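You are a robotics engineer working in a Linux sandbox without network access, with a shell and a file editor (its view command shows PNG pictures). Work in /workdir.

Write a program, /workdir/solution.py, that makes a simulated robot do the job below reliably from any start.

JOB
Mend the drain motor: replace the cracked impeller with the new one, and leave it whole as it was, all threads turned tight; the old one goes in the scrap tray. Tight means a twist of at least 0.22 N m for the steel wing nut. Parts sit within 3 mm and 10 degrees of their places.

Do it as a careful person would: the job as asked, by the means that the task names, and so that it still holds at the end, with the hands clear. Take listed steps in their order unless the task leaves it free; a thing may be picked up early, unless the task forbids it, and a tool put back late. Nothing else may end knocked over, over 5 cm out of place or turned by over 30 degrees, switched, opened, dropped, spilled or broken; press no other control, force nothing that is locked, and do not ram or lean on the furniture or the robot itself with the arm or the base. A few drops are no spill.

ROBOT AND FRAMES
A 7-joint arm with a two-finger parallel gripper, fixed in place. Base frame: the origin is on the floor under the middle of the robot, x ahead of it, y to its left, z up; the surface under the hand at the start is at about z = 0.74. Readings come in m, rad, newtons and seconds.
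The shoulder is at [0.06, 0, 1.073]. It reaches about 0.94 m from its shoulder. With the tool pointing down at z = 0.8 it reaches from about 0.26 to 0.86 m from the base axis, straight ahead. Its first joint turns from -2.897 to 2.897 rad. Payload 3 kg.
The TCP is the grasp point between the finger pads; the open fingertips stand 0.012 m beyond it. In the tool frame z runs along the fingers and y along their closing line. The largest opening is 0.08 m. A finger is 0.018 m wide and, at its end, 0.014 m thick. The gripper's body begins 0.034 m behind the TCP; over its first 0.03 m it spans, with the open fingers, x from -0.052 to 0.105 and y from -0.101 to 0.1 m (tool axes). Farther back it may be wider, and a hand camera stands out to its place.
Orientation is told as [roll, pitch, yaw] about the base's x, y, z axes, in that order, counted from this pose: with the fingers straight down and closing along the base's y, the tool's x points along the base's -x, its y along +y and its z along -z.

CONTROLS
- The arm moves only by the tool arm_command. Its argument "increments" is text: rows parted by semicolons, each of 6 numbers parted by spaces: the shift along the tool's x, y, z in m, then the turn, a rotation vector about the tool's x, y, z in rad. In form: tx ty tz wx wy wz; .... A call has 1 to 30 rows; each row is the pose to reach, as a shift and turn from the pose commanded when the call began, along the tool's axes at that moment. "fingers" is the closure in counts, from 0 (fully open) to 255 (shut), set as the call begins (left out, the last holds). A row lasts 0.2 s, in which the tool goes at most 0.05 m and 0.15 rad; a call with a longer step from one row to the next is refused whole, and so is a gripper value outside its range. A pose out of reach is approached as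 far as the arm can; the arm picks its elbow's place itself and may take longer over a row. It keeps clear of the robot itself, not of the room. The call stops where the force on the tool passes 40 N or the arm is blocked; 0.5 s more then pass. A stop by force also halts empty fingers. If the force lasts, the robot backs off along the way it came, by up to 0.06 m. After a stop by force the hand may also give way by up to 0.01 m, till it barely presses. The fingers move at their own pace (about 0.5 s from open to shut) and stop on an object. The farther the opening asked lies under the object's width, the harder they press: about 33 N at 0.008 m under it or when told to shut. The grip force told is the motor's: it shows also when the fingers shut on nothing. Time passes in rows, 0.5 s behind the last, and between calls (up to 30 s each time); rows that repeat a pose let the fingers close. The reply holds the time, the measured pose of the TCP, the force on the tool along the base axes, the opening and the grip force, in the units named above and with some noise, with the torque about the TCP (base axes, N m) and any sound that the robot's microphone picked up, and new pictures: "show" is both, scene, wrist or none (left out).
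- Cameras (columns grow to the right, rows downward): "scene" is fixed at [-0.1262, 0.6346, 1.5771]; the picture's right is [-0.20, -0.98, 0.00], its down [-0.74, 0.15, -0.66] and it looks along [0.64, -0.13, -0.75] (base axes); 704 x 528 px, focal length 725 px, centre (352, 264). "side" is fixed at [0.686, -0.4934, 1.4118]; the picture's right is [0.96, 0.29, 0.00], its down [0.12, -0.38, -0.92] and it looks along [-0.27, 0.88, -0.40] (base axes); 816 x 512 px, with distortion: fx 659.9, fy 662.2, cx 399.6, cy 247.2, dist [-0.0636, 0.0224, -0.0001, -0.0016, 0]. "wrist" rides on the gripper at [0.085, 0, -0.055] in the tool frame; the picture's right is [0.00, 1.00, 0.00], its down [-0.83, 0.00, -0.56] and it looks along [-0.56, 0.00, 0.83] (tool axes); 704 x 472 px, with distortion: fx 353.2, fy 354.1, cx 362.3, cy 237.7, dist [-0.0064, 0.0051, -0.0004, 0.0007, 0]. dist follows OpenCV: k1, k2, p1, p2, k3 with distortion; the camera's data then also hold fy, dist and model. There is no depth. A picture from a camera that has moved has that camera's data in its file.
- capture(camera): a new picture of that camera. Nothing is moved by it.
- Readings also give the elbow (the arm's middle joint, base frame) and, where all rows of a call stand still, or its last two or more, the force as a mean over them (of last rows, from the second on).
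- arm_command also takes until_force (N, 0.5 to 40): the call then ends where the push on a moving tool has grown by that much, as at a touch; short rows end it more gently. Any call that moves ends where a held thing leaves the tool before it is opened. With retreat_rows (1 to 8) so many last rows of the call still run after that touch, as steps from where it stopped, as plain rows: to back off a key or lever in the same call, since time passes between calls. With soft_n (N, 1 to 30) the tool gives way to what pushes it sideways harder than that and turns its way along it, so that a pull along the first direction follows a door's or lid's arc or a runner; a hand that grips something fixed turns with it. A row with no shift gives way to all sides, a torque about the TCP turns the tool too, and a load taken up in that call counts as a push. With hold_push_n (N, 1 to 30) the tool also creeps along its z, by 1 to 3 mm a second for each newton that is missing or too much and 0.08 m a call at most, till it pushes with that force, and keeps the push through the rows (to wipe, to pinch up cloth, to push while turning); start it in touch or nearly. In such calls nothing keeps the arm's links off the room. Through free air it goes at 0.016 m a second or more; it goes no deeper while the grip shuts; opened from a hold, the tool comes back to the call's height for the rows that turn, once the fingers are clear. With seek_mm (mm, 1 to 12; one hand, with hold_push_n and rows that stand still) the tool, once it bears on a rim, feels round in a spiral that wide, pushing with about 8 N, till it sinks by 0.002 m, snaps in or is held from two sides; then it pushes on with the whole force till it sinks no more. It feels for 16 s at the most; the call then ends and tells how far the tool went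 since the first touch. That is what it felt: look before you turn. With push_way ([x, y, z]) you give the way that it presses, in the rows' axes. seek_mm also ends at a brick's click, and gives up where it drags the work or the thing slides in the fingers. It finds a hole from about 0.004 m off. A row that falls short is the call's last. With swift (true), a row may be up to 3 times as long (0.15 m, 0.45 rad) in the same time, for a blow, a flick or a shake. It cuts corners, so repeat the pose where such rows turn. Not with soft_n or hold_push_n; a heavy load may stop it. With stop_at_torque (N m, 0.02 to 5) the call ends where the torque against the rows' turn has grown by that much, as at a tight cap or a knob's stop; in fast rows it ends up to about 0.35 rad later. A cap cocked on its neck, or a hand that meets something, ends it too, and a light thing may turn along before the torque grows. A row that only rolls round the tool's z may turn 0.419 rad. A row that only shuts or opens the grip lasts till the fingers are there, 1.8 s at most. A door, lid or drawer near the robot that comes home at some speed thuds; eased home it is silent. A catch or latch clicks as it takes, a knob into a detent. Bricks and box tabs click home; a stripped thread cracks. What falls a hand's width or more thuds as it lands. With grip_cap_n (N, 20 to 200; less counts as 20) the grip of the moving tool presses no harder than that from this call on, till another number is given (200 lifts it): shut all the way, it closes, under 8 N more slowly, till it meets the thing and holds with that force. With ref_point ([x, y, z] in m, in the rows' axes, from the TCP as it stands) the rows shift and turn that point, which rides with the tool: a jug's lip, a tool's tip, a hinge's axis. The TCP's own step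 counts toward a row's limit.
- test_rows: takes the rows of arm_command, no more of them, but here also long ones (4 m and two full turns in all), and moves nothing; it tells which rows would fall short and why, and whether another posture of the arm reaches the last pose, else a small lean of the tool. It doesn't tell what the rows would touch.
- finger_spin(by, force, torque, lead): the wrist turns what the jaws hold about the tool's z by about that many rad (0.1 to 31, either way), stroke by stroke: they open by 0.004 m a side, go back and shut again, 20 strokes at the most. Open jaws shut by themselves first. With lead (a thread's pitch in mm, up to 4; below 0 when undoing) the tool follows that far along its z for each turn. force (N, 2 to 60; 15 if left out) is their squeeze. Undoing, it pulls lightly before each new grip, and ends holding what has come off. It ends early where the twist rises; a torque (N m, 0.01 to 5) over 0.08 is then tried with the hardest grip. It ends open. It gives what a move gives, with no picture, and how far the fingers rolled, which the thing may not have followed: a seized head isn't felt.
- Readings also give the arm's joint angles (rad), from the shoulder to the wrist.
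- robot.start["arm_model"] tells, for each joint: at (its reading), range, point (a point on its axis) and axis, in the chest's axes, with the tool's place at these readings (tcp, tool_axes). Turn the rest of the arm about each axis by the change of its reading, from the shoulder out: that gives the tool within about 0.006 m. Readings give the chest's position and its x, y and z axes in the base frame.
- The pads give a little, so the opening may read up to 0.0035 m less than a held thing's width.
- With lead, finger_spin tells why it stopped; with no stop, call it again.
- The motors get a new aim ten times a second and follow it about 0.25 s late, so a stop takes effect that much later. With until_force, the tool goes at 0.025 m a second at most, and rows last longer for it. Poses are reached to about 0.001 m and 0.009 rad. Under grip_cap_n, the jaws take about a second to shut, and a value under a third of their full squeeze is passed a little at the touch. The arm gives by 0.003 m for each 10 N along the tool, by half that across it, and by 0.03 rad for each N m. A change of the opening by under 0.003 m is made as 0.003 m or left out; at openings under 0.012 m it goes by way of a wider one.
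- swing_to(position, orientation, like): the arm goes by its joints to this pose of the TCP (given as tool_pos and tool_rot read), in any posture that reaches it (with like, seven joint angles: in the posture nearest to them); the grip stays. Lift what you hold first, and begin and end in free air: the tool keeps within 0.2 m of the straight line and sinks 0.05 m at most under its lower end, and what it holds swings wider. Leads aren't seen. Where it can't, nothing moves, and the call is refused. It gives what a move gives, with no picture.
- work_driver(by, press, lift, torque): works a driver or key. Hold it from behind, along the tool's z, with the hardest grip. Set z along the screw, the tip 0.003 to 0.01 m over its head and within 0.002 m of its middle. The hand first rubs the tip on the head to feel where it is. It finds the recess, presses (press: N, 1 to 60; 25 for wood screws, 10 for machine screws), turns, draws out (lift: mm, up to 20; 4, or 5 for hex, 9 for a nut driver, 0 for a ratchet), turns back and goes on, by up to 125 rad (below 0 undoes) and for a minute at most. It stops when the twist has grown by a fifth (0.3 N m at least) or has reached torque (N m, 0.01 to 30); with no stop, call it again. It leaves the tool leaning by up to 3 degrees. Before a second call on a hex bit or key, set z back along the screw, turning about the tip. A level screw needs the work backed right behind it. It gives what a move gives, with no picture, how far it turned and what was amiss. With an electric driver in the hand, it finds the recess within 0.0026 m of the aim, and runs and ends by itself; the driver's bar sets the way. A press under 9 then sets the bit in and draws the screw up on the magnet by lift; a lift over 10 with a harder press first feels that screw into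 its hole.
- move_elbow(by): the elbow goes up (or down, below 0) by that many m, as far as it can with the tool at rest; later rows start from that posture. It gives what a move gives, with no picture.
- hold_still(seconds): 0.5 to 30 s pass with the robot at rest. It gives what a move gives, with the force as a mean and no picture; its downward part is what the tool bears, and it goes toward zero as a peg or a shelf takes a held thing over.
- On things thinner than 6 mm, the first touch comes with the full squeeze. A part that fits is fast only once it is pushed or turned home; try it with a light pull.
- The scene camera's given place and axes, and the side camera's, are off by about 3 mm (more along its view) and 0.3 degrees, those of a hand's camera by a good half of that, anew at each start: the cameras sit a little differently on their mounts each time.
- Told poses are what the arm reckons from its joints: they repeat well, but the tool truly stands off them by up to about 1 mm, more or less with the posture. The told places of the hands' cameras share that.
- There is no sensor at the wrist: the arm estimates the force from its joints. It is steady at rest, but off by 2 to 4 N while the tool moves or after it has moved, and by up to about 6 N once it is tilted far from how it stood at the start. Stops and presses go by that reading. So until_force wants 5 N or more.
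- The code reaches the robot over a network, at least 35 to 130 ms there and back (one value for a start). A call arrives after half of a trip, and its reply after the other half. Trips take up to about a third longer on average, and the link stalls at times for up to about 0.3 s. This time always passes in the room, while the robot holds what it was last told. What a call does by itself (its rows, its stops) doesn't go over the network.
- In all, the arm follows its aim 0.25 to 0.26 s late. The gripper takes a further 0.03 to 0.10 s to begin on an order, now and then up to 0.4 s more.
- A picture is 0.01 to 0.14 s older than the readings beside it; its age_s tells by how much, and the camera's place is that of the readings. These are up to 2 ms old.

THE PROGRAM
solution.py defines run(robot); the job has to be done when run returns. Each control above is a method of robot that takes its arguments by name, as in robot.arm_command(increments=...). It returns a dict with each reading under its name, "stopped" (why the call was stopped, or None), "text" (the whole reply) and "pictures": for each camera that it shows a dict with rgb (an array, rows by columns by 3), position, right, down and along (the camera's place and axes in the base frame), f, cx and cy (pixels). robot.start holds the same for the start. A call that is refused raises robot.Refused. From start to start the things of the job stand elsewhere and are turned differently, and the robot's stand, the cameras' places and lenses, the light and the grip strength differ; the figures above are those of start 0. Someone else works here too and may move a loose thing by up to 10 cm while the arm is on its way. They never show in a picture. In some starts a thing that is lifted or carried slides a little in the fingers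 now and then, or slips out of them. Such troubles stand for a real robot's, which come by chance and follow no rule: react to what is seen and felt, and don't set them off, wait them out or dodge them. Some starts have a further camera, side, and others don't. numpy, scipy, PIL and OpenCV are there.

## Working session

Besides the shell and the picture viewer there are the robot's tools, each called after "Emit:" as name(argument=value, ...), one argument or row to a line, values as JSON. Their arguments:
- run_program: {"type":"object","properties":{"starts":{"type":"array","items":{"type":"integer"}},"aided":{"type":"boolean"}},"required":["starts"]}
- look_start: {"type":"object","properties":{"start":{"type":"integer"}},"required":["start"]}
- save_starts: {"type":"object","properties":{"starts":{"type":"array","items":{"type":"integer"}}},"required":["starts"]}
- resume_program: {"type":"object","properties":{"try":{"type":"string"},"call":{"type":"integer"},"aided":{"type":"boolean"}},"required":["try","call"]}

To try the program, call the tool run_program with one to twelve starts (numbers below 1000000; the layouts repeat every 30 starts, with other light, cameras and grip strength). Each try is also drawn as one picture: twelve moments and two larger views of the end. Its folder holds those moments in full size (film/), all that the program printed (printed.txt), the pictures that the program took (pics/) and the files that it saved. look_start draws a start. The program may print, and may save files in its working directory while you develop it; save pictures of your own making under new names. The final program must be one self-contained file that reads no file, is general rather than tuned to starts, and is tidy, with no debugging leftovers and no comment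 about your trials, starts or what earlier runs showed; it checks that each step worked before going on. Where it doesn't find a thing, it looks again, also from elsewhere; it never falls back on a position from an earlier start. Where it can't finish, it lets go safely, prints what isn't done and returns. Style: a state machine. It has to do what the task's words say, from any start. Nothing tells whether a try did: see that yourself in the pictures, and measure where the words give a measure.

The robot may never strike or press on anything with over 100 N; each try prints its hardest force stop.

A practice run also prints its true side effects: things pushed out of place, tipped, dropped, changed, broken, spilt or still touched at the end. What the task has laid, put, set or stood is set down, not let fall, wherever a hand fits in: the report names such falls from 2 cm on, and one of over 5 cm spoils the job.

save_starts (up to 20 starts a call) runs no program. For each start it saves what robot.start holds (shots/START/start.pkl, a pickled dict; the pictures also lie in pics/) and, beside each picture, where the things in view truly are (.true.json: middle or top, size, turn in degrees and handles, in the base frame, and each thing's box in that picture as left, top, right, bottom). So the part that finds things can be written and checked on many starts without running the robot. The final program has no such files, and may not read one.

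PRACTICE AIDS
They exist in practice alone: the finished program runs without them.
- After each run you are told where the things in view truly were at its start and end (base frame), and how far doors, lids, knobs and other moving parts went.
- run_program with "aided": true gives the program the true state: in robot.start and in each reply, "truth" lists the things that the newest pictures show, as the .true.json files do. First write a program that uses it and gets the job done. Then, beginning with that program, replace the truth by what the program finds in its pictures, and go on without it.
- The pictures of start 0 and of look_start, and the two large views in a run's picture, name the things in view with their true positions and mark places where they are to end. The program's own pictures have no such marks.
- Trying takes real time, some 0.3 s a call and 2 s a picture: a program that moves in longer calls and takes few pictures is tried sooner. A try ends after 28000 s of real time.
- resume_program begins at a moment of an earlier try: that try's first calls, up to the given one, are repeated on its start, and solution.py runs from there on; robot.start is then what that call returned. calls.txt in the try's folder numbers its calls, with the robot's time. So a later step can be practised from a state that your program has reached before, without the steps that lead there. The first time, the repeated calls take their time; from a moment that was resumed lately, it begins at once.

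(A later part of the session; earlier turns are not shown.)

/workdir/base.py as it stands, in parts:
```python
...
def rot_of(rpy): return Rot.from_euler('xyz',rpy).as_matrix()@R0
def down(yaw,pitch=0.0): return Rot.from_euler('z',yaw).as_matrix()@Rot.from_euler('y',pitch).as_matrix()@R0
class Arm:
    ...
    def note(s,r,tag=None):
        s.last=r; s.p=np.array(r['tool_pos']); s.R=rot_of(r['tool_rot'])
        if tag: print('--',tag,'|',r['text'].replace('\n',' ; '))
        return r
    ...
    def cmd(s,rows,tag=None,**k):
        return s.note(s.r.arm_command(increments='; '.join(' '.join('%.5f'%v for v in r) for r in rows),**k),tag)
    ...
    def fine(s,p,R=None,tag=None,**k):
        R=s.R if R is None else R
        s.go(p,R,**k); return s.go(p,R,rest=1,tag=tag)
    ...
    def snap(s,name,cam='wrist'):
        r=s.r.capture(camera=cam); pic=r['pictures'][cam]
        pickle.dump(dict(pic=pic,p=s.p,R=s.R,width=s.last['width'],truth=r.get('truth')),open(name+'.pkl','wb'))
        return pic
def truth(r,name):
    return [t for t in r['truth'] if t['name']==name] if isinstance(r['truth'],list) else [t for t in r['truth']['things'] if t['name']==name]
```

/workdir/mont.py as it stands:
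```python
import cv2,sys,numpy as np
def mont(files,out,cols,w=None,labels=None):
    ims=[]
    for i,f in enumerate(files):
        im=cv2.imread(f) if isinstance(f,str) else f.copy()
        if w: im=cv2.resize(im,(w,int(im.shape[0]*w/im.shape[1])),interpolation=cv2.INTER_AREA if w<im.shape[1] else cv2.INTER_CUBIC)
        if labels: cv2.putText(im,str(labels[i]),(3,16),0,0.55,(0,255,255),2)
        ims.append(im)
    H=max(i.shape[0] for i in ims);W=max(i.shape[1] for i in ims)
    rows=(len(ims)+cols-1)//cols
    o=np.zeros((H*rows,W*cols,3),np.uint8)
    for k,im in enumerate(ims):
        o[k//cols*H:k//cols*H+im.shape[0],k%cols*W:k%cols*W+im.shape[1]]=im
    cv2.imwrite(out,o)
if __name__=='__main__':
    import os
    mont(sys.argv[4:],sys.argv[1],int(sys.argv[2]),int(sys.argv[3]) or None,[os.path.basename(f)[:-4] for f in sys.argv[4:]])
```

Emit:
run_program(
  starts=[1],
  aided=true,
)

```text
start 1: the program ran to its end; ended at 50 s after 44 calls; force stops 1, the hardest at 40 N; side effects: none; picture: runs/003_start1/film.png
truly, at the start (base frame, m): new impeller middle [0.46, 0.402, 0.754], turned 177.0 degrees; impeller cover middle [0.25, 0.469, 0.859], turned -45.0 degrees; steel wing nut middle [0.221, 0.522, 0.872], turned -45.0 degrees; steel wing nut middle [0.303, 0.44, 0.872], turned -45.0 degrees; scrap tray top [0.378, 0.315, 0.744], turned -45.0 degrees; feed board middle [0.523, 0.163, 0.746], turned 45.0 degrees; feed board middle [0.576, 0.11, 0.746], turned 45.0 degrees; scrap tray middle [0.378, 0.315, 0.754], turned -45.0 degrees; pressure bar middle [0.622, 0.064, 0.747], turned 45.0 degrees; wringer leaflet middle [0.816, 0.3, 0.873], turned -45.0 degrees
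truly, at the end (base frame, m): new impeller middle [0.46, 0.402, 0.754], turned 177.0 degrees; impeller cover middle [0.25, 0.469, 0.859], turned -45.0 degrees; steel wing nut middle [0.221, 0.522, 0.872], turned -45.0 degrees; steel wing nut middle [0.303, 0.44, 0.872], turned -45.0 degrees; scrap tray top [0.378, 0.315, 0.744], turned -45.0 degrees; scrap tray middle [0.378, 0.315, 0.754], turned -45.0 degrees; drain motor leaflet middle [0.449, 0.661, 0.873], turned -47.0 degrees; feed board middle [0.523, 0.163, 0.746], turned 45.0 degrees
0.9053] ; tool_rot: [-0.016, -0.007, 0.785] ; force: [-2.7, -3.9, 16.9] ; wrist_torque: [-0.77, -0.36, -0.03] ; width: 0.0802 ; finger_force: 0.1 ; joint angles: [0.85, 0.262, 0.424, 2.227, -0.195, 0.686, 0.627] ; elbow: [0.136, 0.1379, 1.3591] ; joints allow a turn about the tool's z of: [1.571, -4.712] ; chest position: [-0.0001, -0.0003, 1.0728] ; chest axes: [[1.0, 0.0, 0.0002], [0.0, 1.0, 0.0003], [-0.0002, -0.0003, 1.0]]
-- nut | time_s: 21.0 ; tool_pos: [0.303, 0.4398, 0.9057] ; tool_rot: [0.009, 0.003, 0.791] ; force: [0.0, -3.3, 11.3] ; wrist_torque: [0.03, 0.54, 0.2] ; width: 0.0798 ; finger_force: 0.0 ; joint angles: [0.674, 0.141, 0.386, 2.384, -0.073, 0.628, 0.325] ; elbow: [0.1351, 0.099, 1.3752] ; joints allow a turn about the tool's z of: [1.745, -4.538] ; chest position: [0.0, -0.0003, 1.0728] ; chest axes: [[1.0, 0.0, 0.0001], [0.0, 1.0, 0.0003], [-0.0001, -0.0003, 1.0]] ; stops so far: 1, the hardest at 40 N
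-- imp | time_s: 37.3 ; tool_pos: [0.4605, 0.4013, 0.8447] ; tool_rot: [-0.003, 0.002, 0.785] ; force: [-0.8, 1.6, -0.2] ; wrist_torque: [-0.13, -0.1, 0.04] ; width: 0.0802 ; finger_force: 0.0 ; joint angles: [0.529, 0.424, 0.251, 2.154, -0.194, 0.585, 0.136] ; elbow: [0.225, 0.12, 1.328] ; joints allow a turn about the tool's z of: [2.793, -4.363] ; chest position: [0.0001, 0.0, 1.0728] ; chest axes: [[1.0, 0.0, 0.0], [0.0, 1.0, 0.0], [0.0, 0.0, 1.0]] ; stops so far: 1, the hardest at 40 N
-- imp | time_s: 39.5 ; tool_pos: [0.4602, 0.4023, 0.7938] ; tool_rot: [0.002, -0.002, 0.785] ; force: [-0.4, 2.1, 0.5] ; wrist_torque: [-0.28, 0.21, 0.09] ; width: 0.0802 ; finger_force: 0.1 ; joint angles: [0.553, 0.541, 0.218, 2.135, -0.237, 0.485, 0.168] ; elbow: [0.2479, 0.1369, 1.3022] ; joints allow a turn about the tool's z of: [2.793, -4.363] ; chest position: [0.0001, 0.0, 1.0728] ; chest axes: [[1.0, 0.0, 0.0], [0.0, 1.0, 0.0], [0.0, 0.0, 1.0]] ; stops so far: 1, the hardest at 40 N
-- front | time_s: 49.3 ; tool_pos: [0.1773, 0.3956, 0.8421] ; tool_rot: [0.002, -0.602, 0.786] ; force: [-0.1, 2.1, 0.8] ; wrist_torque: [-0.2, -0.01, -0.1] ; width: 0.0802 ; finger_force: 0.1 ; joint angles: [-0.763, -0.408, 2.332, 2.894, 0.363, -0.468, 0.525] ; elbow: [-0.0269, 0.166, 1.34] ; joints allow a turn about the tool's z of: [1.92, 0.0] ; chest position: [0.0001, 0.0, 1.0728] ; chest axes: [[1.0, 0.0, 0.0], [0.0, 1.0, 0.0], [0.0, 0.0, 1.0]] ; stops so far: 1, the hardest at 40 N
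dict_keys(['stopped', 'text', 'taken', 'truth', 'pictures']) taken
```

```bash
cd /workdir; ls -R runs/003_start1 | head -60; cut -c1-330 runs/003_start1/printed.txt; head -30 runs/003_start1/calls.txt | cut -c1-200
```

```text
runs/003_start1:
c0.pkl
c1.pkl
calls.txt
film
film.png
front.pkl
imp0.pkl
imp1.pkl
nut0.pkl
nut1.pkl
nutside.pkl
over.pkl
pics
printed.txt
solution.py

runs/003_start1/film:
00_0s.png
01_5s.png
02_11s.png
03_11s.png
04_18s.png
05_24s.png
06_31s.png
07_36s.png
08_42s.png
09_42s.png
10_48s.png
11_50s.png

runs/003_start1/pics:
000_scene.json
000_scene.png
000_side.json
000_side.png
000_wrist.json
000_wrist.png
004_wrist.json
004_wrist.png
007_wrist.json
007_wrist.png
010_wrist.json
010_wrist.png
016_wrist.json
016_wrist.png
024_wrist.json
024_wrist.png
030_wrist.json
030_wrist.png
039_wrist.json
039_wrist.png
042_wrist.json
042_wrist.png
051_wrist.json
051_wrist.png
052_wrist.json
052_wrist.png
[{'name': 'new impeller', 'centre': [0.46, 0.402, 0.754], 'size': [0.052, 0.052, 0.028], 'yaw': 177.0, 'tilt': 0, 'foot_top_z': [0.74, 0.768]}, {'name': 'impeller cover', 'centre': [0.25, 0.469, 0.859], 'size': [0.134, 0.108, 0.07], 'yaw': -45.0, 'tilt': 0, 'foot_top_z': [0.824, 0.894]}, {'name': 'steel wing nut', 'centre': [0.2
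-- over | time_s: 5.2 ; tool_pos: [0.2257, 0.4465, 1.0727] ; tool_rot: [0.0, 0.003, 0.786] ; force: [1.1, 1.4, 0.3] ; wrist_torque: [-0.04, 0.23, 0.03] ; width: 0.0802 ; finger_force: 0.1 ; joint angles: [0.785, -0.23, 0.408, 2.3, 0.105, 1.058, 0.347] ; elbow: [0.038, 0.0239, 1.3979] ; joints allow a turn about the tool's z of: 
-- c | time_s: 7.8 ; tool_pos: [0.2618, 0.4813, 0.9427] ; tool_rot: [0.002, 0.002, 0.787] ; force: [-0.1, 1.2, 0.2] ; wrist_torque: [-0.14, -0.03, 0.03] ; width: 0.0802 ; finger_force: 0.0 ; joint angles: [0.752, 0.113, 0.422, 2.3, -0.065, 0.74, 0.433] ; elbow: [0.118, 0.1001, 1.378] ; joints allow a turn about the tool's z of: 
-- c | time_s: 9.9 ; tool_pos: [0.297, 0.516, 0.9322] ; tool_rot: [0.0, -0.002, 0.787] ; force: [0.7, 0.3, 0.1] ; wrist_torque: [0.0, 0.13, 0.13] ; width: 0.0802 ; finger_force: 0.0 ; joint angles: [0.756, 0.258, 0.393, 2.14, -0.141, 0.766, 0.45] ; elbow: [0.151, 0.129, 1.359] ; joints allow a turn about the tool's z of: [1.745,
-- nut | time_s: 14.0 ; tool_pos: [0.2209, 0.522, 0.9053] ; tool_rot: [-0.016, -0.007, 0.785] ; force: [-2.7, -3.9, 16.9] ; wrist_torque: [-0.77, -0.36, -0.03] ; width: 0.0802 ; finger_force: 0.1 ; joint angles: [0.85, 0.262, 0.424, 2.227, -0.195, 0.686, 0.627] ; elbow: [0.136, 0.1379, 1.3591] ; joints allow a turn about the too
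-- nut | time_s: 21.0 ; tool_pos: [0.303, 0.4398, 0.9057] ; tool_rot: [0.009, 0.003, 0.791] ; force: [0.0, -3.3, 11.3] ; wrist_torque: [0.03, 0.54, 0.2] ; width: 0.0798 ; finger_force: 0.0 ; joint angles: [0.674, 0.141, 0.386, 2.384, -0.073, 0.628, 0.325] ; elbow: [0.1351, 0.099, 1.3752] ; joints allow a turn about the tool's z 
-- imp | time_s: 37.3 ; tool_pos: [0.4605, 0.4013, 0.8447] ; tool_rot: [-0.003, 0.002, 0.785] ; force: [-0.8, 1.6, -0.2] ; wrist_torque: [-0.13, -0.1, 0.04] ; width: 0.0802 ; finger_force: 0.0 ; joint angles: [0.529, 0.424, 0.251, 2.154, -0.194, 0.585, 0.136] ; elbow: [0.225, 0.12, 1.328] ; joints allow a turn about the tool's z
-- imp | time_s: 39.5 ; tool_pos: [0.4602, 0.4023, 0.7938] ; tool_rot: [0.002, -0.002, 0.785] ; force: [-0.4, 2.1, 0.5] ; wrist_torque: [-0.28, 0.21, 0.09] ; width: 0.0802 ; finger_force: 0.1 ; joint angles: [0.553, 0.541, 0.218, 2.135, -0.237, 0.485, 0.168] ; elbow: [0.2479, 0.1369, 1.3022] ; joints allow a turn about the tool'
-- front | time_s: 49.3 ; tool_pos: [0.1773, 0.3956, 0.8421] ; tool_rot: [0.002, -0.602, 0.786] ; force: [-0.1, 2.1, 0.8] ; wrist_torque: [-0.2, -0.01, -0.1] ; width: 0.0802 ; finger_force: 0.1 ; joint angles: [-0.763, -0.408, 2.332, 2.894, 0.363, -0.468, 0.525] ; elbow: [-0.0269, 0.166, 1.34] ; joints allow a turn about the too
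dict_keys(['stopped', 'text', 'taken', 'truth', 'pictures']) taken
1 3.4 s arm_command
2 5.2 s arm_command
3 5.3 s capture
4 6.7 s arm_command
5 7.8 s arm_command
6 7.9 s capture
7 8.9 s arm_command
8 9.9 s arm_command
9 10.1 s capture
10 11.1 s arm_command
11 12.1 s arm_command
12 12.9 s arm_command
13 14.0 s arm_command
14 14.1 s capture
15 14.9 s arm_command
16 15.9 s arm_command
17 17.9 s arm_command
18 18.9 s arm_command
19 20.0 s arm_command
20 21.0 s arm_command
21 21.1 s capture
22 22.0 s arm_command
23 23.8 s arm_command
24 26.8 s arm_command
25 27.8 s arm_command
26 27.9 s capture
27 31.0 s arm_command
28 32.0 s arm_command
29 33.8 s arm_command
30 34.9 s arm_command
```

View /workdir/runs/003_start1/film.png

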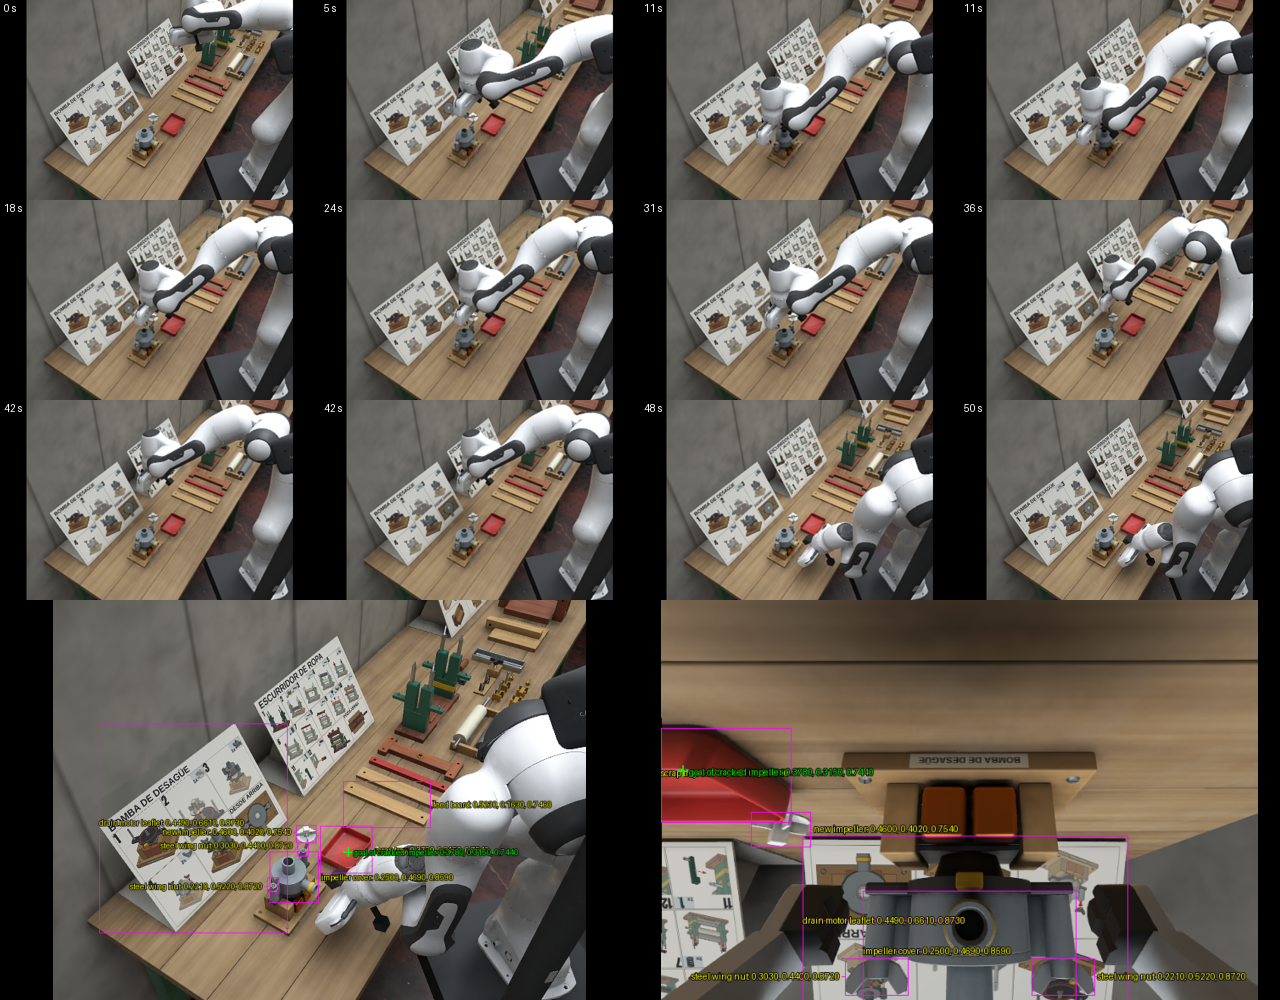

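```bash
cd /workdir; python3 -c "
from mont import *
import pickle
N=['over','c0','c1','nut0','nutside','imp0','imp1','front']
ims=[cv2.rotate(pickle.load(open(f'runs/003_start1/{n}.pkl','rb'))['pic']['rgb'][:,:,::-1],cv2.ROTATE_180) for n in N]
mont(ims[:4],'v/a.png',2,1000,N[:4]);mont(ims[4:],'v/b.png',2,1000,N[4:])
"
```

```text
(no output)
```

View /workdir/v/a.png

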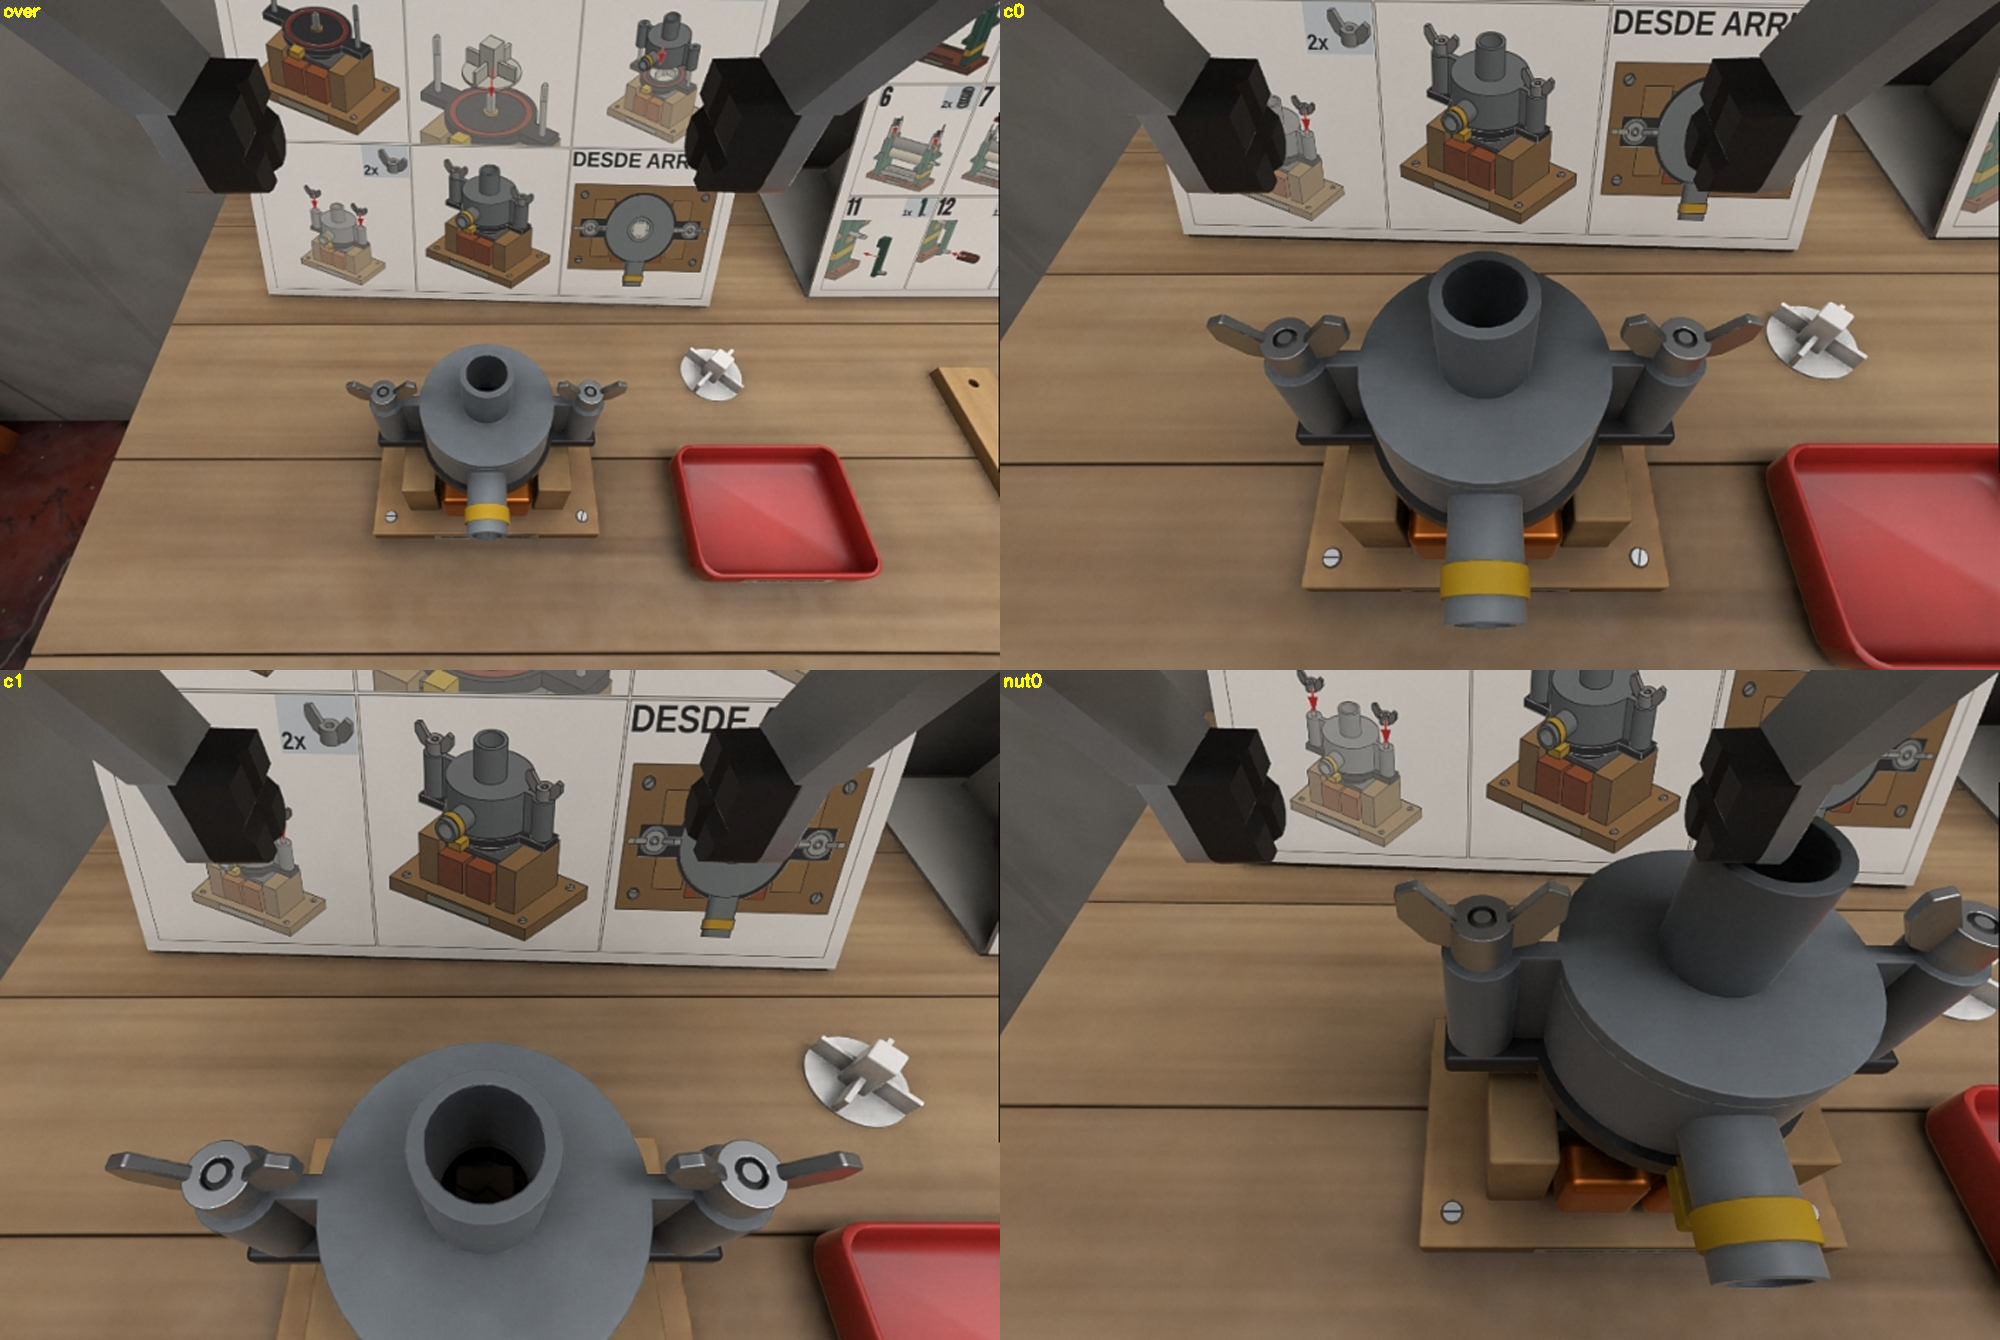

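View /workdir/v/b.png

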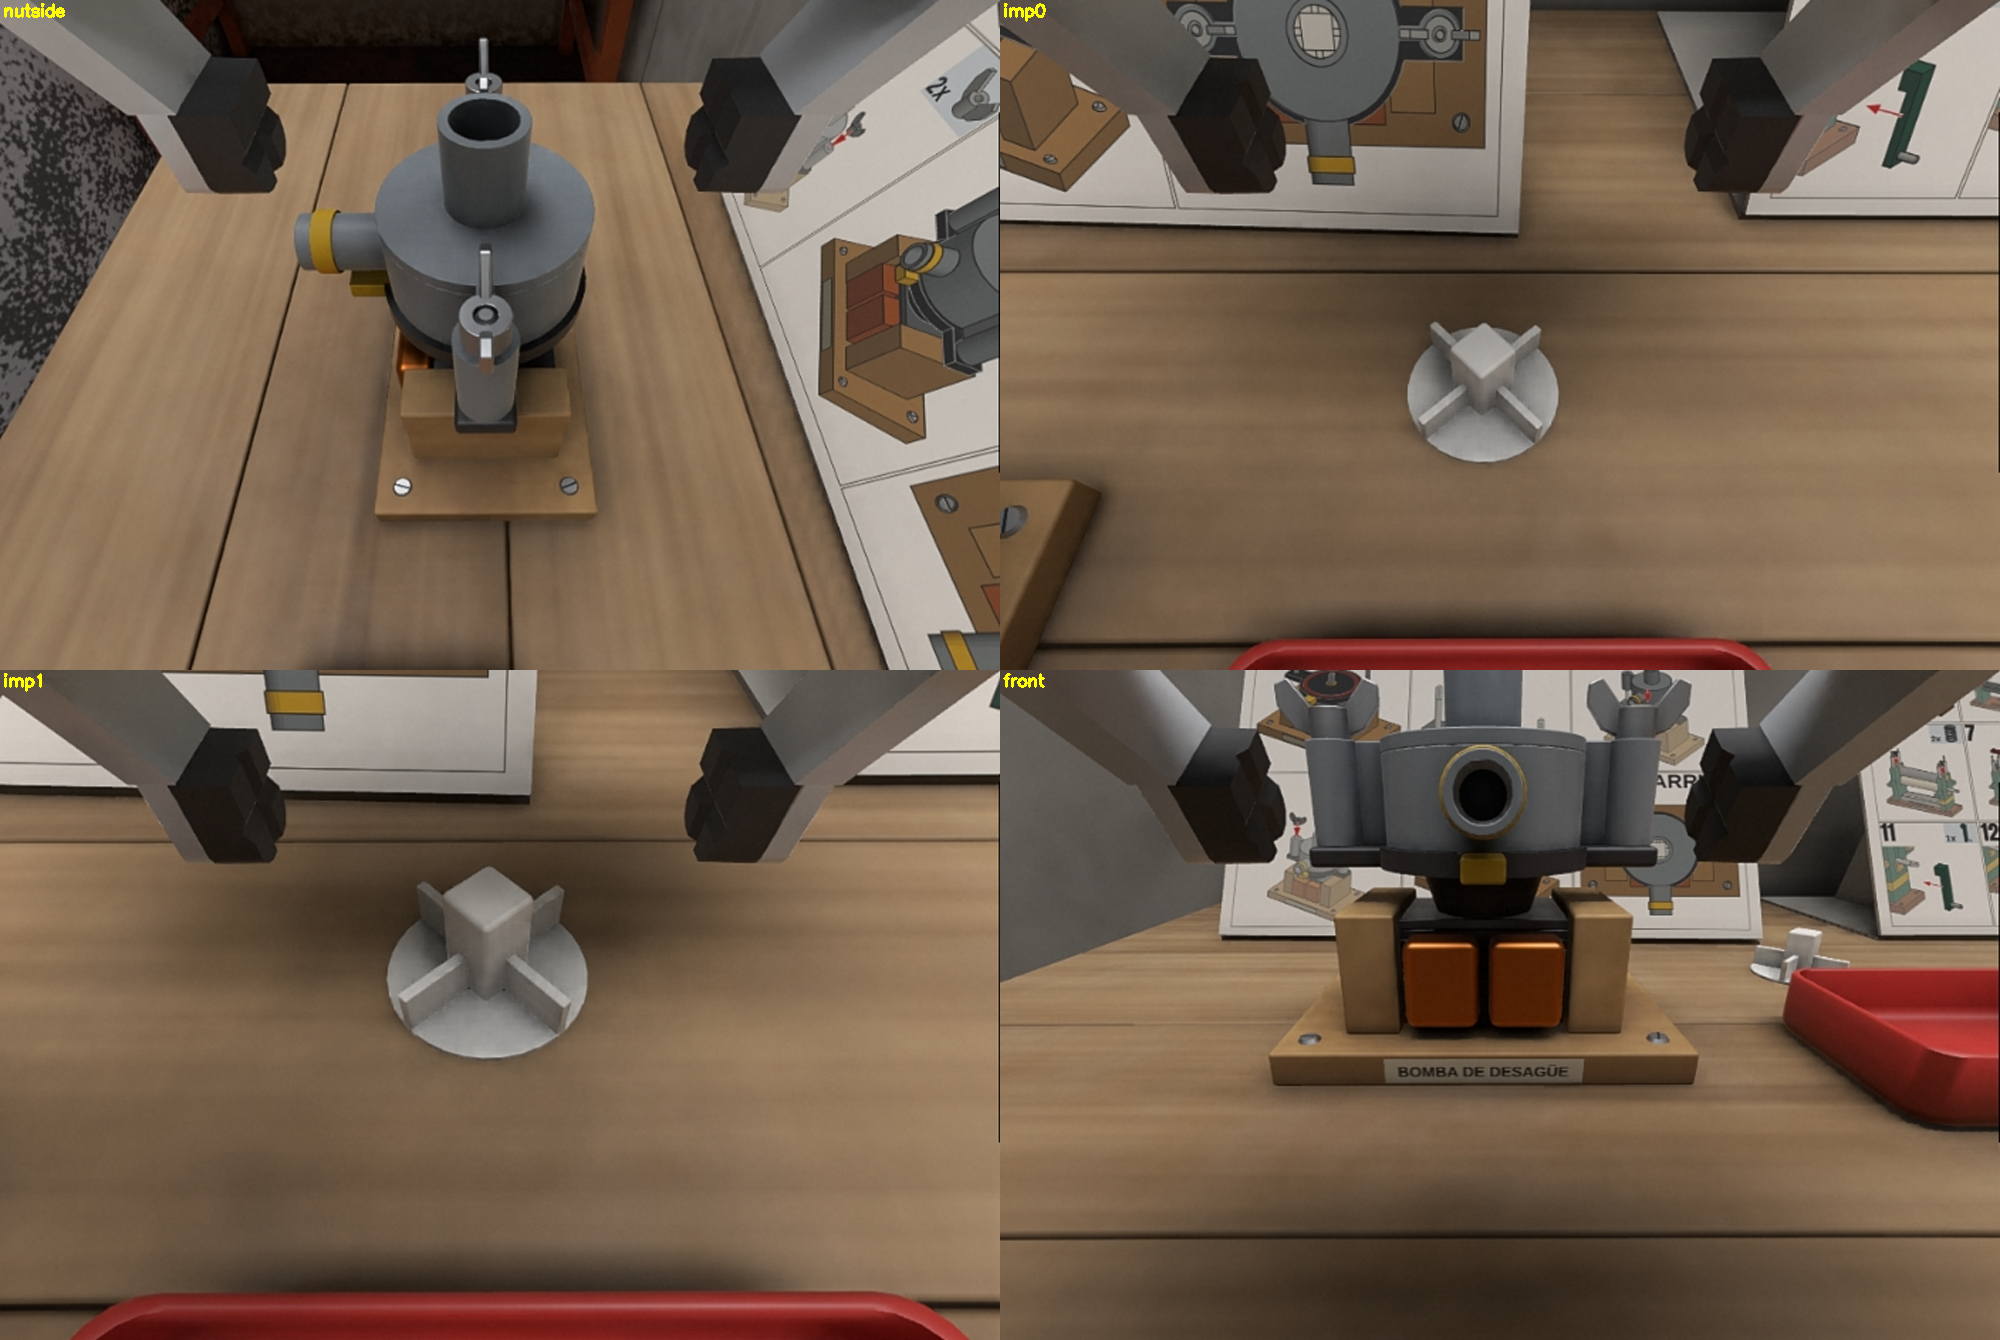

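```bash
cd /workdir; cat > cam.py <<'E'
import numpy as np, cv2, pickle
def load(f): return pickle.load(open(f,'rb'))
def K(pic): return np.array([[pic['f'],0,pic['cx']],[0,pic.get('fy',pic['f']),pic['cy']],[0,0,1.]]), np.array(pic.get('dist',np.zeros(5)),float)
def proj(pic,P):
    P=np.atleast_2d(P).astype(float); A=np.array([pic['right'],pic['down'],pic['along']])
    q=(P-pic['position'])@A.T
    k,d=K(pic)
    return cv2.projectPoints(q,np.zeros(3),np.zeros(3),k,d)[0][:,0]
def ray(pic,uv):
    k,d=K(pic); n=cv2.undistortPoints(np.array(uv,float).reshape(-1,1,2),k,d)[:,0]
    A=np.array([pic['right'],pic['down'],pic['along']])
    return np.c_[n,np.ones(len(n))]@A
def onz(pic,uv,z):
    r=ray(pic,uv); return pic['position']+r*((z-pic['position'][2])/r[:,2])[:,None]
def circ(c,r,n=72):
    t=np.linspace(0,2*np.pi,n); return np.array(c)+r*np.c_[np.cos(t),np.sin(t),0*t]
def draw(pic,curves,box=None,s=3,rot=True,gamma=1.0):
    im=pic['rgb'][:,:,::-1]
    im=(255*(im/255.)**gamma).astype(np.uint8)
    im=cv2.resize(im,None,fx=s,fy=s,interpolation=cv2.INTER_CUBIC)
    for c in curves:
        uv=proj(pic,c)
        cv2.polylines(im,[np.round(((uv+0.0)*s-0.5)*16).astype(np.int32)],False,(0,255,0),1,cv2.LINE_AA,4)
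    if box: im=im[box[1]*s:box[3]*s,box[0]*s:box[2]*s]
    return cv2.rotate(im,cv2.ROTATE_180) if rot else im
E
python3 -c "
from cam import *
from mont import *
d=load('runs/003_start1/imp1.pkl');p=d['pic']
a=draw(p,[],(100,310,260,450),6,gamma=0.5); b=draw(p,[],(470,310,630,450),6,gamma=0.5)
mont([b,a],'v/a.png',2)
"
```

```text
(no output)
```

View /workdir/v/a.png

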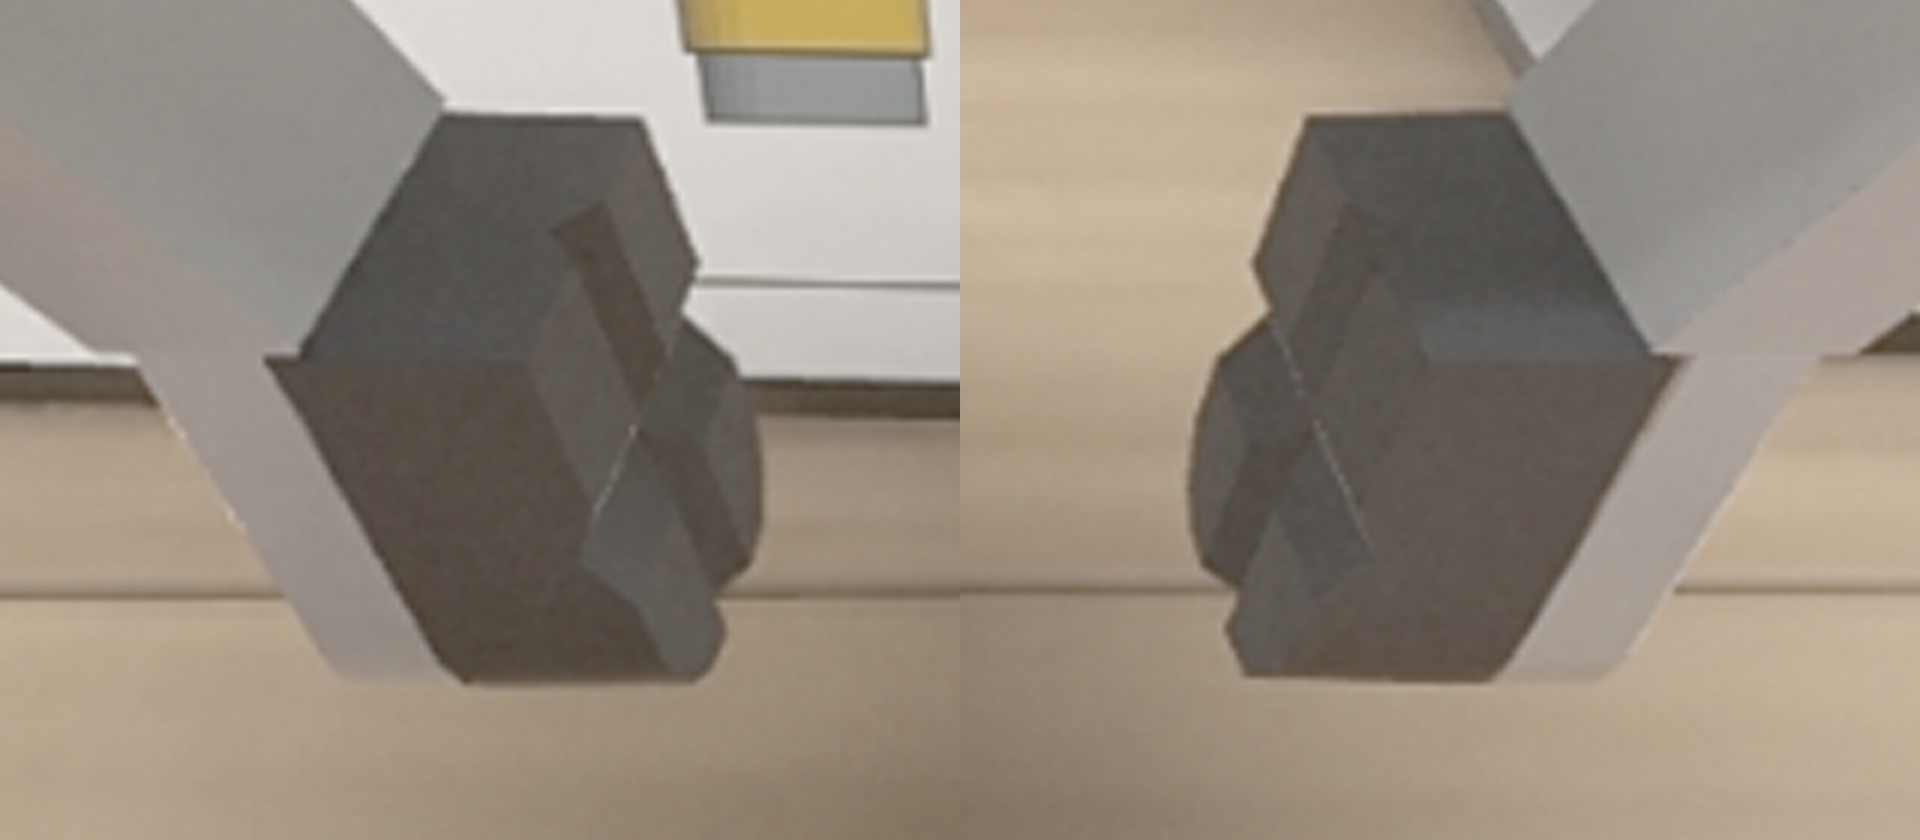

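```bash
cd /workdir; cat >> base.py <<'E'
def brief(r):
    keep=[l for l in r['text'].split('\n') if not l.startswith(('chest','elbow','joints allow'))]
    return ' ; '.join(keep)
def _note(s,r,tag=None):
    s.last=r; s.p=np.array(r['tool_pos']); s.R=rot_of(r['tool_rot'])
    if tag: print('--',tag,'|',brief(r))
    return r
Arm.note=_note
Z=np.array([0,0,1.])
def frame(robot):
    nuts=[np.array(t['centre']) for t in truth(robot.start,'steel wing nut')]
    C=(nuts[0]+nuts[1])/2; C[2]=0; yaw=np.radians(truth(robot.start,'impeller cover')[0]['yaw'])+np.pi/2
    b=np.array([np.cos(yaw),np.sin(yaw),0]); l=np.array([-b[1],b[0],0])
    return C,yaw,b,l
def show(r,name='steel wing nut'):
    print('   truth',[(t['centre'],t['yaw'],t['tilt']) for t in truth(r,name)])
E
cat > e2.py <<'E'
def run(robot):
    a=Arm(robot)
    C,yaw,b,l=frame(robot)
    n=C-0.058*l
    R=down(yaw+np.pi/2)
    a.fine(n+0.95*Z,R,fingers=150,tag='over')
    a.fine(n+0.877*Z,R,tag='at'); a.snap('at')
    a.cmd([np.zeros(6)],'shut',fingers=255); a.snap('shut')
    for k in range(3):
        r=a.note(robot.finger_spin(by=-6.28,force=30,lead=-1.0),'spin'); print(r.keys())
        show(robot.capture(camera='wrist'))
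E
cat base.py e2.py > solution.py
```

```text
(no output)
```

Emit:
run_program(
  starts=[1],
  aided=true,
)

```text
start 1: the program ran to its end; ended at 130 s after 13 calls; force stops 0; side effects: none; picture: runs/004_start1/film.png
truly, at the start (base frame, m): new impeller middle [0.46, 0.402, 0.754], turned 177.0 degrees; impeller cover middle [0.25, 0.469, 0.859], turned -45.0 degrees; steel wing nut middle [0.221, 0.522, 0.872], turned -45.0 degrees; steel wing nut middle [0.303, 0.44, 0.872], turned -45.0 degrees; scrap tray top [0.378, 0.315, 0.744], turned -45.0 degrees; feed board middle [0.523, 0.163, 0.746], turned 45.0 degrees; feed board middle [0.576, 0.11, 0.746], turned 45.0 degrees; scrap tray middle [0.378, 0.315, 0.754], turned -45.0 degrees; pressure bar middle [0.622, 0.064, 0.747], turned 45.0 degrees; wringer leaflet middle [0.816, 0.3, 0.873], turned -45.0 degrees
truly, at the end (base frame, m): new impeller middle [0.46, 0.402, 0.754], turned 177.0 degrees; impeller cover middle [0.25, 0.469, 0.859], turned -45.0 degrees; steel wing nut middle [0.221, 0.522, 0.872], turned -45.0 degrees; steel wing nut middle [0.303, 0.44, 0.875], turned -135.0 degrees; scrap tray top [0.378, 0.315, 0.744], turned -45.0 degrees; scrap tray middle [0.378, 0.315, 0.754], turned -45.0 degrees; drain motor leaflet middle [0.449, 0.661, 0.873], turned -47.0 degrees; feed board middle [0.523, 0.163, 0.746], turned 45.0 degrees; feed board middle [0.576, 0.11, 0.746], turned 45.0 degrees
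271]
-- at | time_s: 7.1 ; tool_pos: [0.3025, 0.4396, 0.8765] ; tool_rot: [-0.002, -0.005, 2.356] ; force: [-0.3, 1.6, 1.4] ; wrist_torque: [-0.18, 0.03, -0.01] ; width: 0.0327 ; finger_force: 0.1 ; joint angles: [0.812, 0.201, 0.246, 2.395, -0.084, 0.552, -1.232]
-- shut | time_s: 8.3 ; tool_pos: [0.3026, 0.4397, 0.8767] ; tool_rot: [0.005, -0.002, 2.356] ; force: [-0.7, 0.7, 2.0] ; mean force: [-0.55, 1.05, 1.87] ; wrist_torque: [-0.21, -0.04, -0.01] ; width: 0.0133 ; finger_force: 40.3 ; joint angles: [0.813, 0.202, 0.246, 2.388, -0.087, 0.562, -1.229]
-- spin | time_s: 49.8 ; tool_pos: [0.3027, 0.4397, 0.8779] ; tool_rot: [0.005, 0.002, 2.355] ; force: [-0.3, 1.2, 0.1] ; mean force: [-0.41, 1.21, 0.2] ; wrist_torque: [-0.17, -0.15, 0.03] ; width: 0.0422 ; finger_force: 0.0 ; joint angles: [0.546, 0.223, 0.504, 2.384, -0.199, 0.576, -1.145] ; fingers rolled: -6.283 ; strokes: 4
dict_keys(['stopped', 'text', 'time_s', 'tool_pos', 'tool_rot', 'force', 'mean force', 'wrist_torque', 'width', 'finger_force', 'joint angles', 'elbow', 'chest position', 'chest axes', 'fingers rolled', 'strokes', 'truth', 'pictures'])
   truth [([0.221, 0.522, 0.872], -45.0, 0), ([0.303, 0.44, 0.873], -74.0, 0)]
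-- spin | time_s: 92.3 ; tool_pos: [0.3023, 0.44, 0.8789] ; tool_rot: [0.009, 0.005, 2.355] ; force: [0.8, 0.8, 2.9] ; mean force: [0.64, 0.8, 2.83] ; wrist_torque: [-0.17, 0.03, -0.06] ; width: 0.0429 ; finger_force: 0.1 ; joint angles: [0.468, 0.234, 0.581, 2.379, -0.237, 0.588, -1.117] ; fingers rolled: -6.283 ; strokes: 4
dict_keys(['stopped', 'text', 'time_s', 'tool_pos', 'tool_rot', 'force', 'mean force', 'wrist_torque', 'width', 'finger_force', 'joint angles', 'elbow', 'chest position', 'chest axes', 'fingers rolled', 'strokes', 'truth', 'pictures'])
   truth [([0.221, 0.522, 0.872], -45.0, 0), ([0.303, 0.44, 0.874], -75.0, 0)]
-- spin | time_s: 129.7 ; tool_pos: [0.303, 0.4405, 0.8798] ; tool_rot: [0.009, -0.006, -2.361] ; force: [0.8, 0.4, 1.2] ; mean force: [0.9, 0.49, 1.16] ; wrist_torque: [-0.01, 0.28, -0.18] ; width: 0.0433 ; finger_force: 0.1 ; joint angles: [0.175, 0.305, 0.866, 2.368, -0.415, 0.621, -2.559] ; fingers rolled: -6.283 ; strokes: 3
dict_keys(['stopped', 'text', 'time_s', 'tool_pos', 'tool_rot', 'force', 'mean force', 'wrist_torque', 'width', 'finger_force', 'joint angles', 'elbow', 'chest position', 'chest axes', 'fingers rolled', 'strokes', 'truth', 'pictures'])
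   truth [([0.221, 0.522, 0.872], -45.0, 0), ([0.303, 0.44, 0.875], -135.0, 0)]
```

```bash
cd /workdir; cat > base2.py <<'E'
import numpy as np, cv2, pickle
from scipy.spatial.transform import Rotation as Rot
R0=np.diag([-1.,1.,-1.]); Z=np.array([0,0,1.])
np.set_printoptions(precision=4,suppress=True,linewidth=200)
def rot_of(rpy): return Rot.from_euler('xyz',rpy).as_matrix()@R0
def down(yaw,pitch=0.0): return Rot.from_euler('z',yaw).as_matrix()@Rot.from_euler('y',pitch).as_matrix()@R0
def brief(r):
    keep=[l for l in r['text'].split('\n') if not l.startswith(('chest','elbow','joints allow'))]
    return ' ; '.join(keep).replace('tool_','').replace('wrist_','').replace('joint angles','q').replace('finger_','f')
class Arm:
    def __init__(s,robot):
        s.r=robot; s.note(robot.start); s.sync()
    def sync(s): s.cp=s.p.copy(); s.cR=s.R.copy()
    def note(s,r,tag=None):
        s.last=r; s.p=np.array(r['tool_pos']); s.R=rot_of(r['tool_rot']); s.q=np.array(r['joint angles'])
        if tag or r['stopped']: print('--',tag,'|',brief(r))
        return r
    @property
    def yaw(s): return np.arctan2(-s.cR[1,0],-s.cR[0,0])
    def cmd(s,rows,tag=None,**k):
        r=s.note(s.r.arm_command(increments='; '.join(' '.join('%.5f'%v for v in r) for r in rows),**k),tag)
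        if r['stopped'] or 'hold_push_n' in k or 'soft_n' in k: s.sync()
        else:
            s.cp=s.cp+s.cR@rows[-1][:3]; s.cR=s.cR@Rot.from_rotvec(rows[-1][3:]).as_matrix()
        return r
    def go(s,p,R=None,step=0.04,turn=0.14,rest=0,tag=None,**k):
        R=s.cR if R is None else R
        while True:
            d=s.cR.T@(np.array(p)-s.cp); w=Rot.from_matrix(s.cR.T@R).as_rotvec()
            n=int(max(1,np.ceil(np.linalg.norm(d)/step),np.ceil(np.linalg.norm(w)/turn)))
            rows=[np.r_[d,w]*(i+1)/n for i in range(n)]+[np.r_[d,w]]*rest
            if len(rows)<=30: return s.cmd(rows,tag,**k)
            r=s.cmd(rows[:25],tag,**k)
            if r['stopped']: return r
    def fine(s,p,R=None,tag=None,n=1,**k):
        R=s.cR if R is None else R
        r=s.go(p,R,rest=1,**k)
        for i in range(n):
            if tag: print('   err',tag,(s.p-p)*1000,Rot.from_matrix(s.R@R.T).as_rotvec())
            s.sync(); r=s.go(p,R,rest=1)
        if tag: print('   err',tag,(s.p-p)*1000,Rot.from_matrix(s.R@R.T).as_rotvec())
        return r
    def roll(s,ang,dz=0,tag=None,step=0.4,rest=0,**k):
        n=int(np.ceil(abs(ang)/step))
        return s.cmd([np.array([0,0,dz,0,0,ang])*(i+1)/n for i in range(n)]+[np.array([0,0,dz,0,0,ang])]*rest,tag,**k)
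    def grip(s,w,tag=None,**k):
        return s.cmd([np.zeros(6)],tag,fingers=int(round(255*(1-w/0.08))),**k)
    def snap(s,name,cam='wrist'):
        r=s.r.capture(camera=cam); pic=r['pictures'][cam]
        pickle.dump(dict(pic=pic,p=s.p,R=s.R,width=s.last['width'],truth=r.get('truth')),open(name+'.pkl','wb'))
        return r
def truth(r,name): return [t for t in r['truth'] if t['name']==name]
def show(r,name='steel wing nut'):
    print('   truth',name,[(t['centre'],t['yaw'],t['tilt']) for t in truth(r,name)])
C=np.array([0.2616,0.4808,0]); yaw=np.pi/4
b=np.array([np.cos(yaw),np.sin(yaw),0]); l=np.array([-b[1],b[0],0])
E
cat > e3.py <<'E'
def unscrew(a,n):
    R=down(yaw+np.pi/2)
    a.go(n+0.95*Z,R,fingers=150)
    a.fine(n+0.877*Z,R,tag='at',n=3)
    a.grip(0,'shut')
    first=min(np.pi,a.q[6]+2.3)
    for k in range(30):
        ang=first if k==0 else np.pi
        a.roll(-ang,-ang/2/np.pi*0.001,tag='turn%d'%k,rest=1)
        z0=a.p[2]; f0=a.last['force'][2]
        a.go(a.cp+0.003*Z,rest=2)
        print('   pull',k,'rise %.4f'%(a.p[2]-z0),'df %.1f'%(a.last['force'][2]-f0),a.last['width'])
        if a.p[2]-z0>0.002: break
        a.go(a.cp-0.003*Z)
        a.grip(0.048)
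        a.roll(np.pi)
        a.grip(0)
    a.go(a.cp+0.02*Z,tag='off',step=0.01)
    show(a.snap('held%d'%(n@l>C@l)))
def run(robot):
    a=Arm(robot)
    for sg in (-1,1):
        n=C+sg*0.058*l
        unscrew(a,n)
        a.go(a.cp+0.03*Z)
        park=C-0.11*b+(sg*0.03+0.03)*l
        a.go(park+0.93*Z,down(yaw))
        a.fine(park+0.765*Z,tag='park')
        a.go(park+0.745*Z,step=0.002,until_force=6,tag='touch')
        a.grip(0.04,'open')
        a.go(park+0.79*Z); show(a.snap('parked%d'%sg))
        a.go(park+0.95*Z)
    a.go(C+0.95*Z,down(yaw),fingers=80)
    a.snap('nonuts')
    a.fine(C+0.882*Z,tag='cover',n=2)
    a.grip(0,'shut')
    a.go(C+0.95*Z,step=0.005,tag='lifted')
    show(a.snap('coverheld'),'impeller cover')
    park=C+0.16*l+0.0*b
    a.go(park+0.95*Z)
    a.fine(park+0.81*Z,tag='park')
    a.go(park+0.79*Z,step=0.002,until_force=6,tag='touch')
    a.grip(0.06,'open')
    a.go(park+0.87*Z); show(a.snap('coverparked'),'impeller cover')
    a.go(park+0.95*Z,fingers=0)
    a.fine(C+0.91*Z); show(a.snap('inside'),'cracked impeller')
    a.grip(0.035)
    a.fine(C+0.853*Z,tag='imp',n=2)
    a.grip(0,'shut')
    for k in range(8):
        a.go(a.cp+0.003*Z,rest=2,tag='pull')
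    a.go(C+0.92*Z,step=0.01)
    show(a.snap('impheld'),'cracked impeller')
    tray=np.array([0.378,0.315,0])
    a.go(tray+0.92*Z)
    a.go(tray+0.79*Z)
    a.go(tray+0.76*Z,step=0.002,until_force=6,tag='touch')
    a.grip(0.04,'open')
    a.go(tray+0.83*Z); show(a.snap('scrap'),'cracked impeller')
    a.go(tray+0.93*Z,fingers=0)
    a.fine(C+0.90*Z); a.snap('bare0')
    a.grip(0.06)
    a.fine(C+0.86*Z); a.snap('bare1')
    a.fine(C+0.90*Z)
    a.fine(C+0.89*Z+0.07*b); a.snap('bare2')
    a.fine(C+0.90*Z,down(yaw+np.pi/2)); a.snap('bare3')
    a.fine(C+0.90*Z,down(yaw+np.pi)); a.snap('bare4')
    a.fine(C+0.93*Z,down(yaw))
E
cat base2.py e3.py > solution.py
```

```text
(no output)
```

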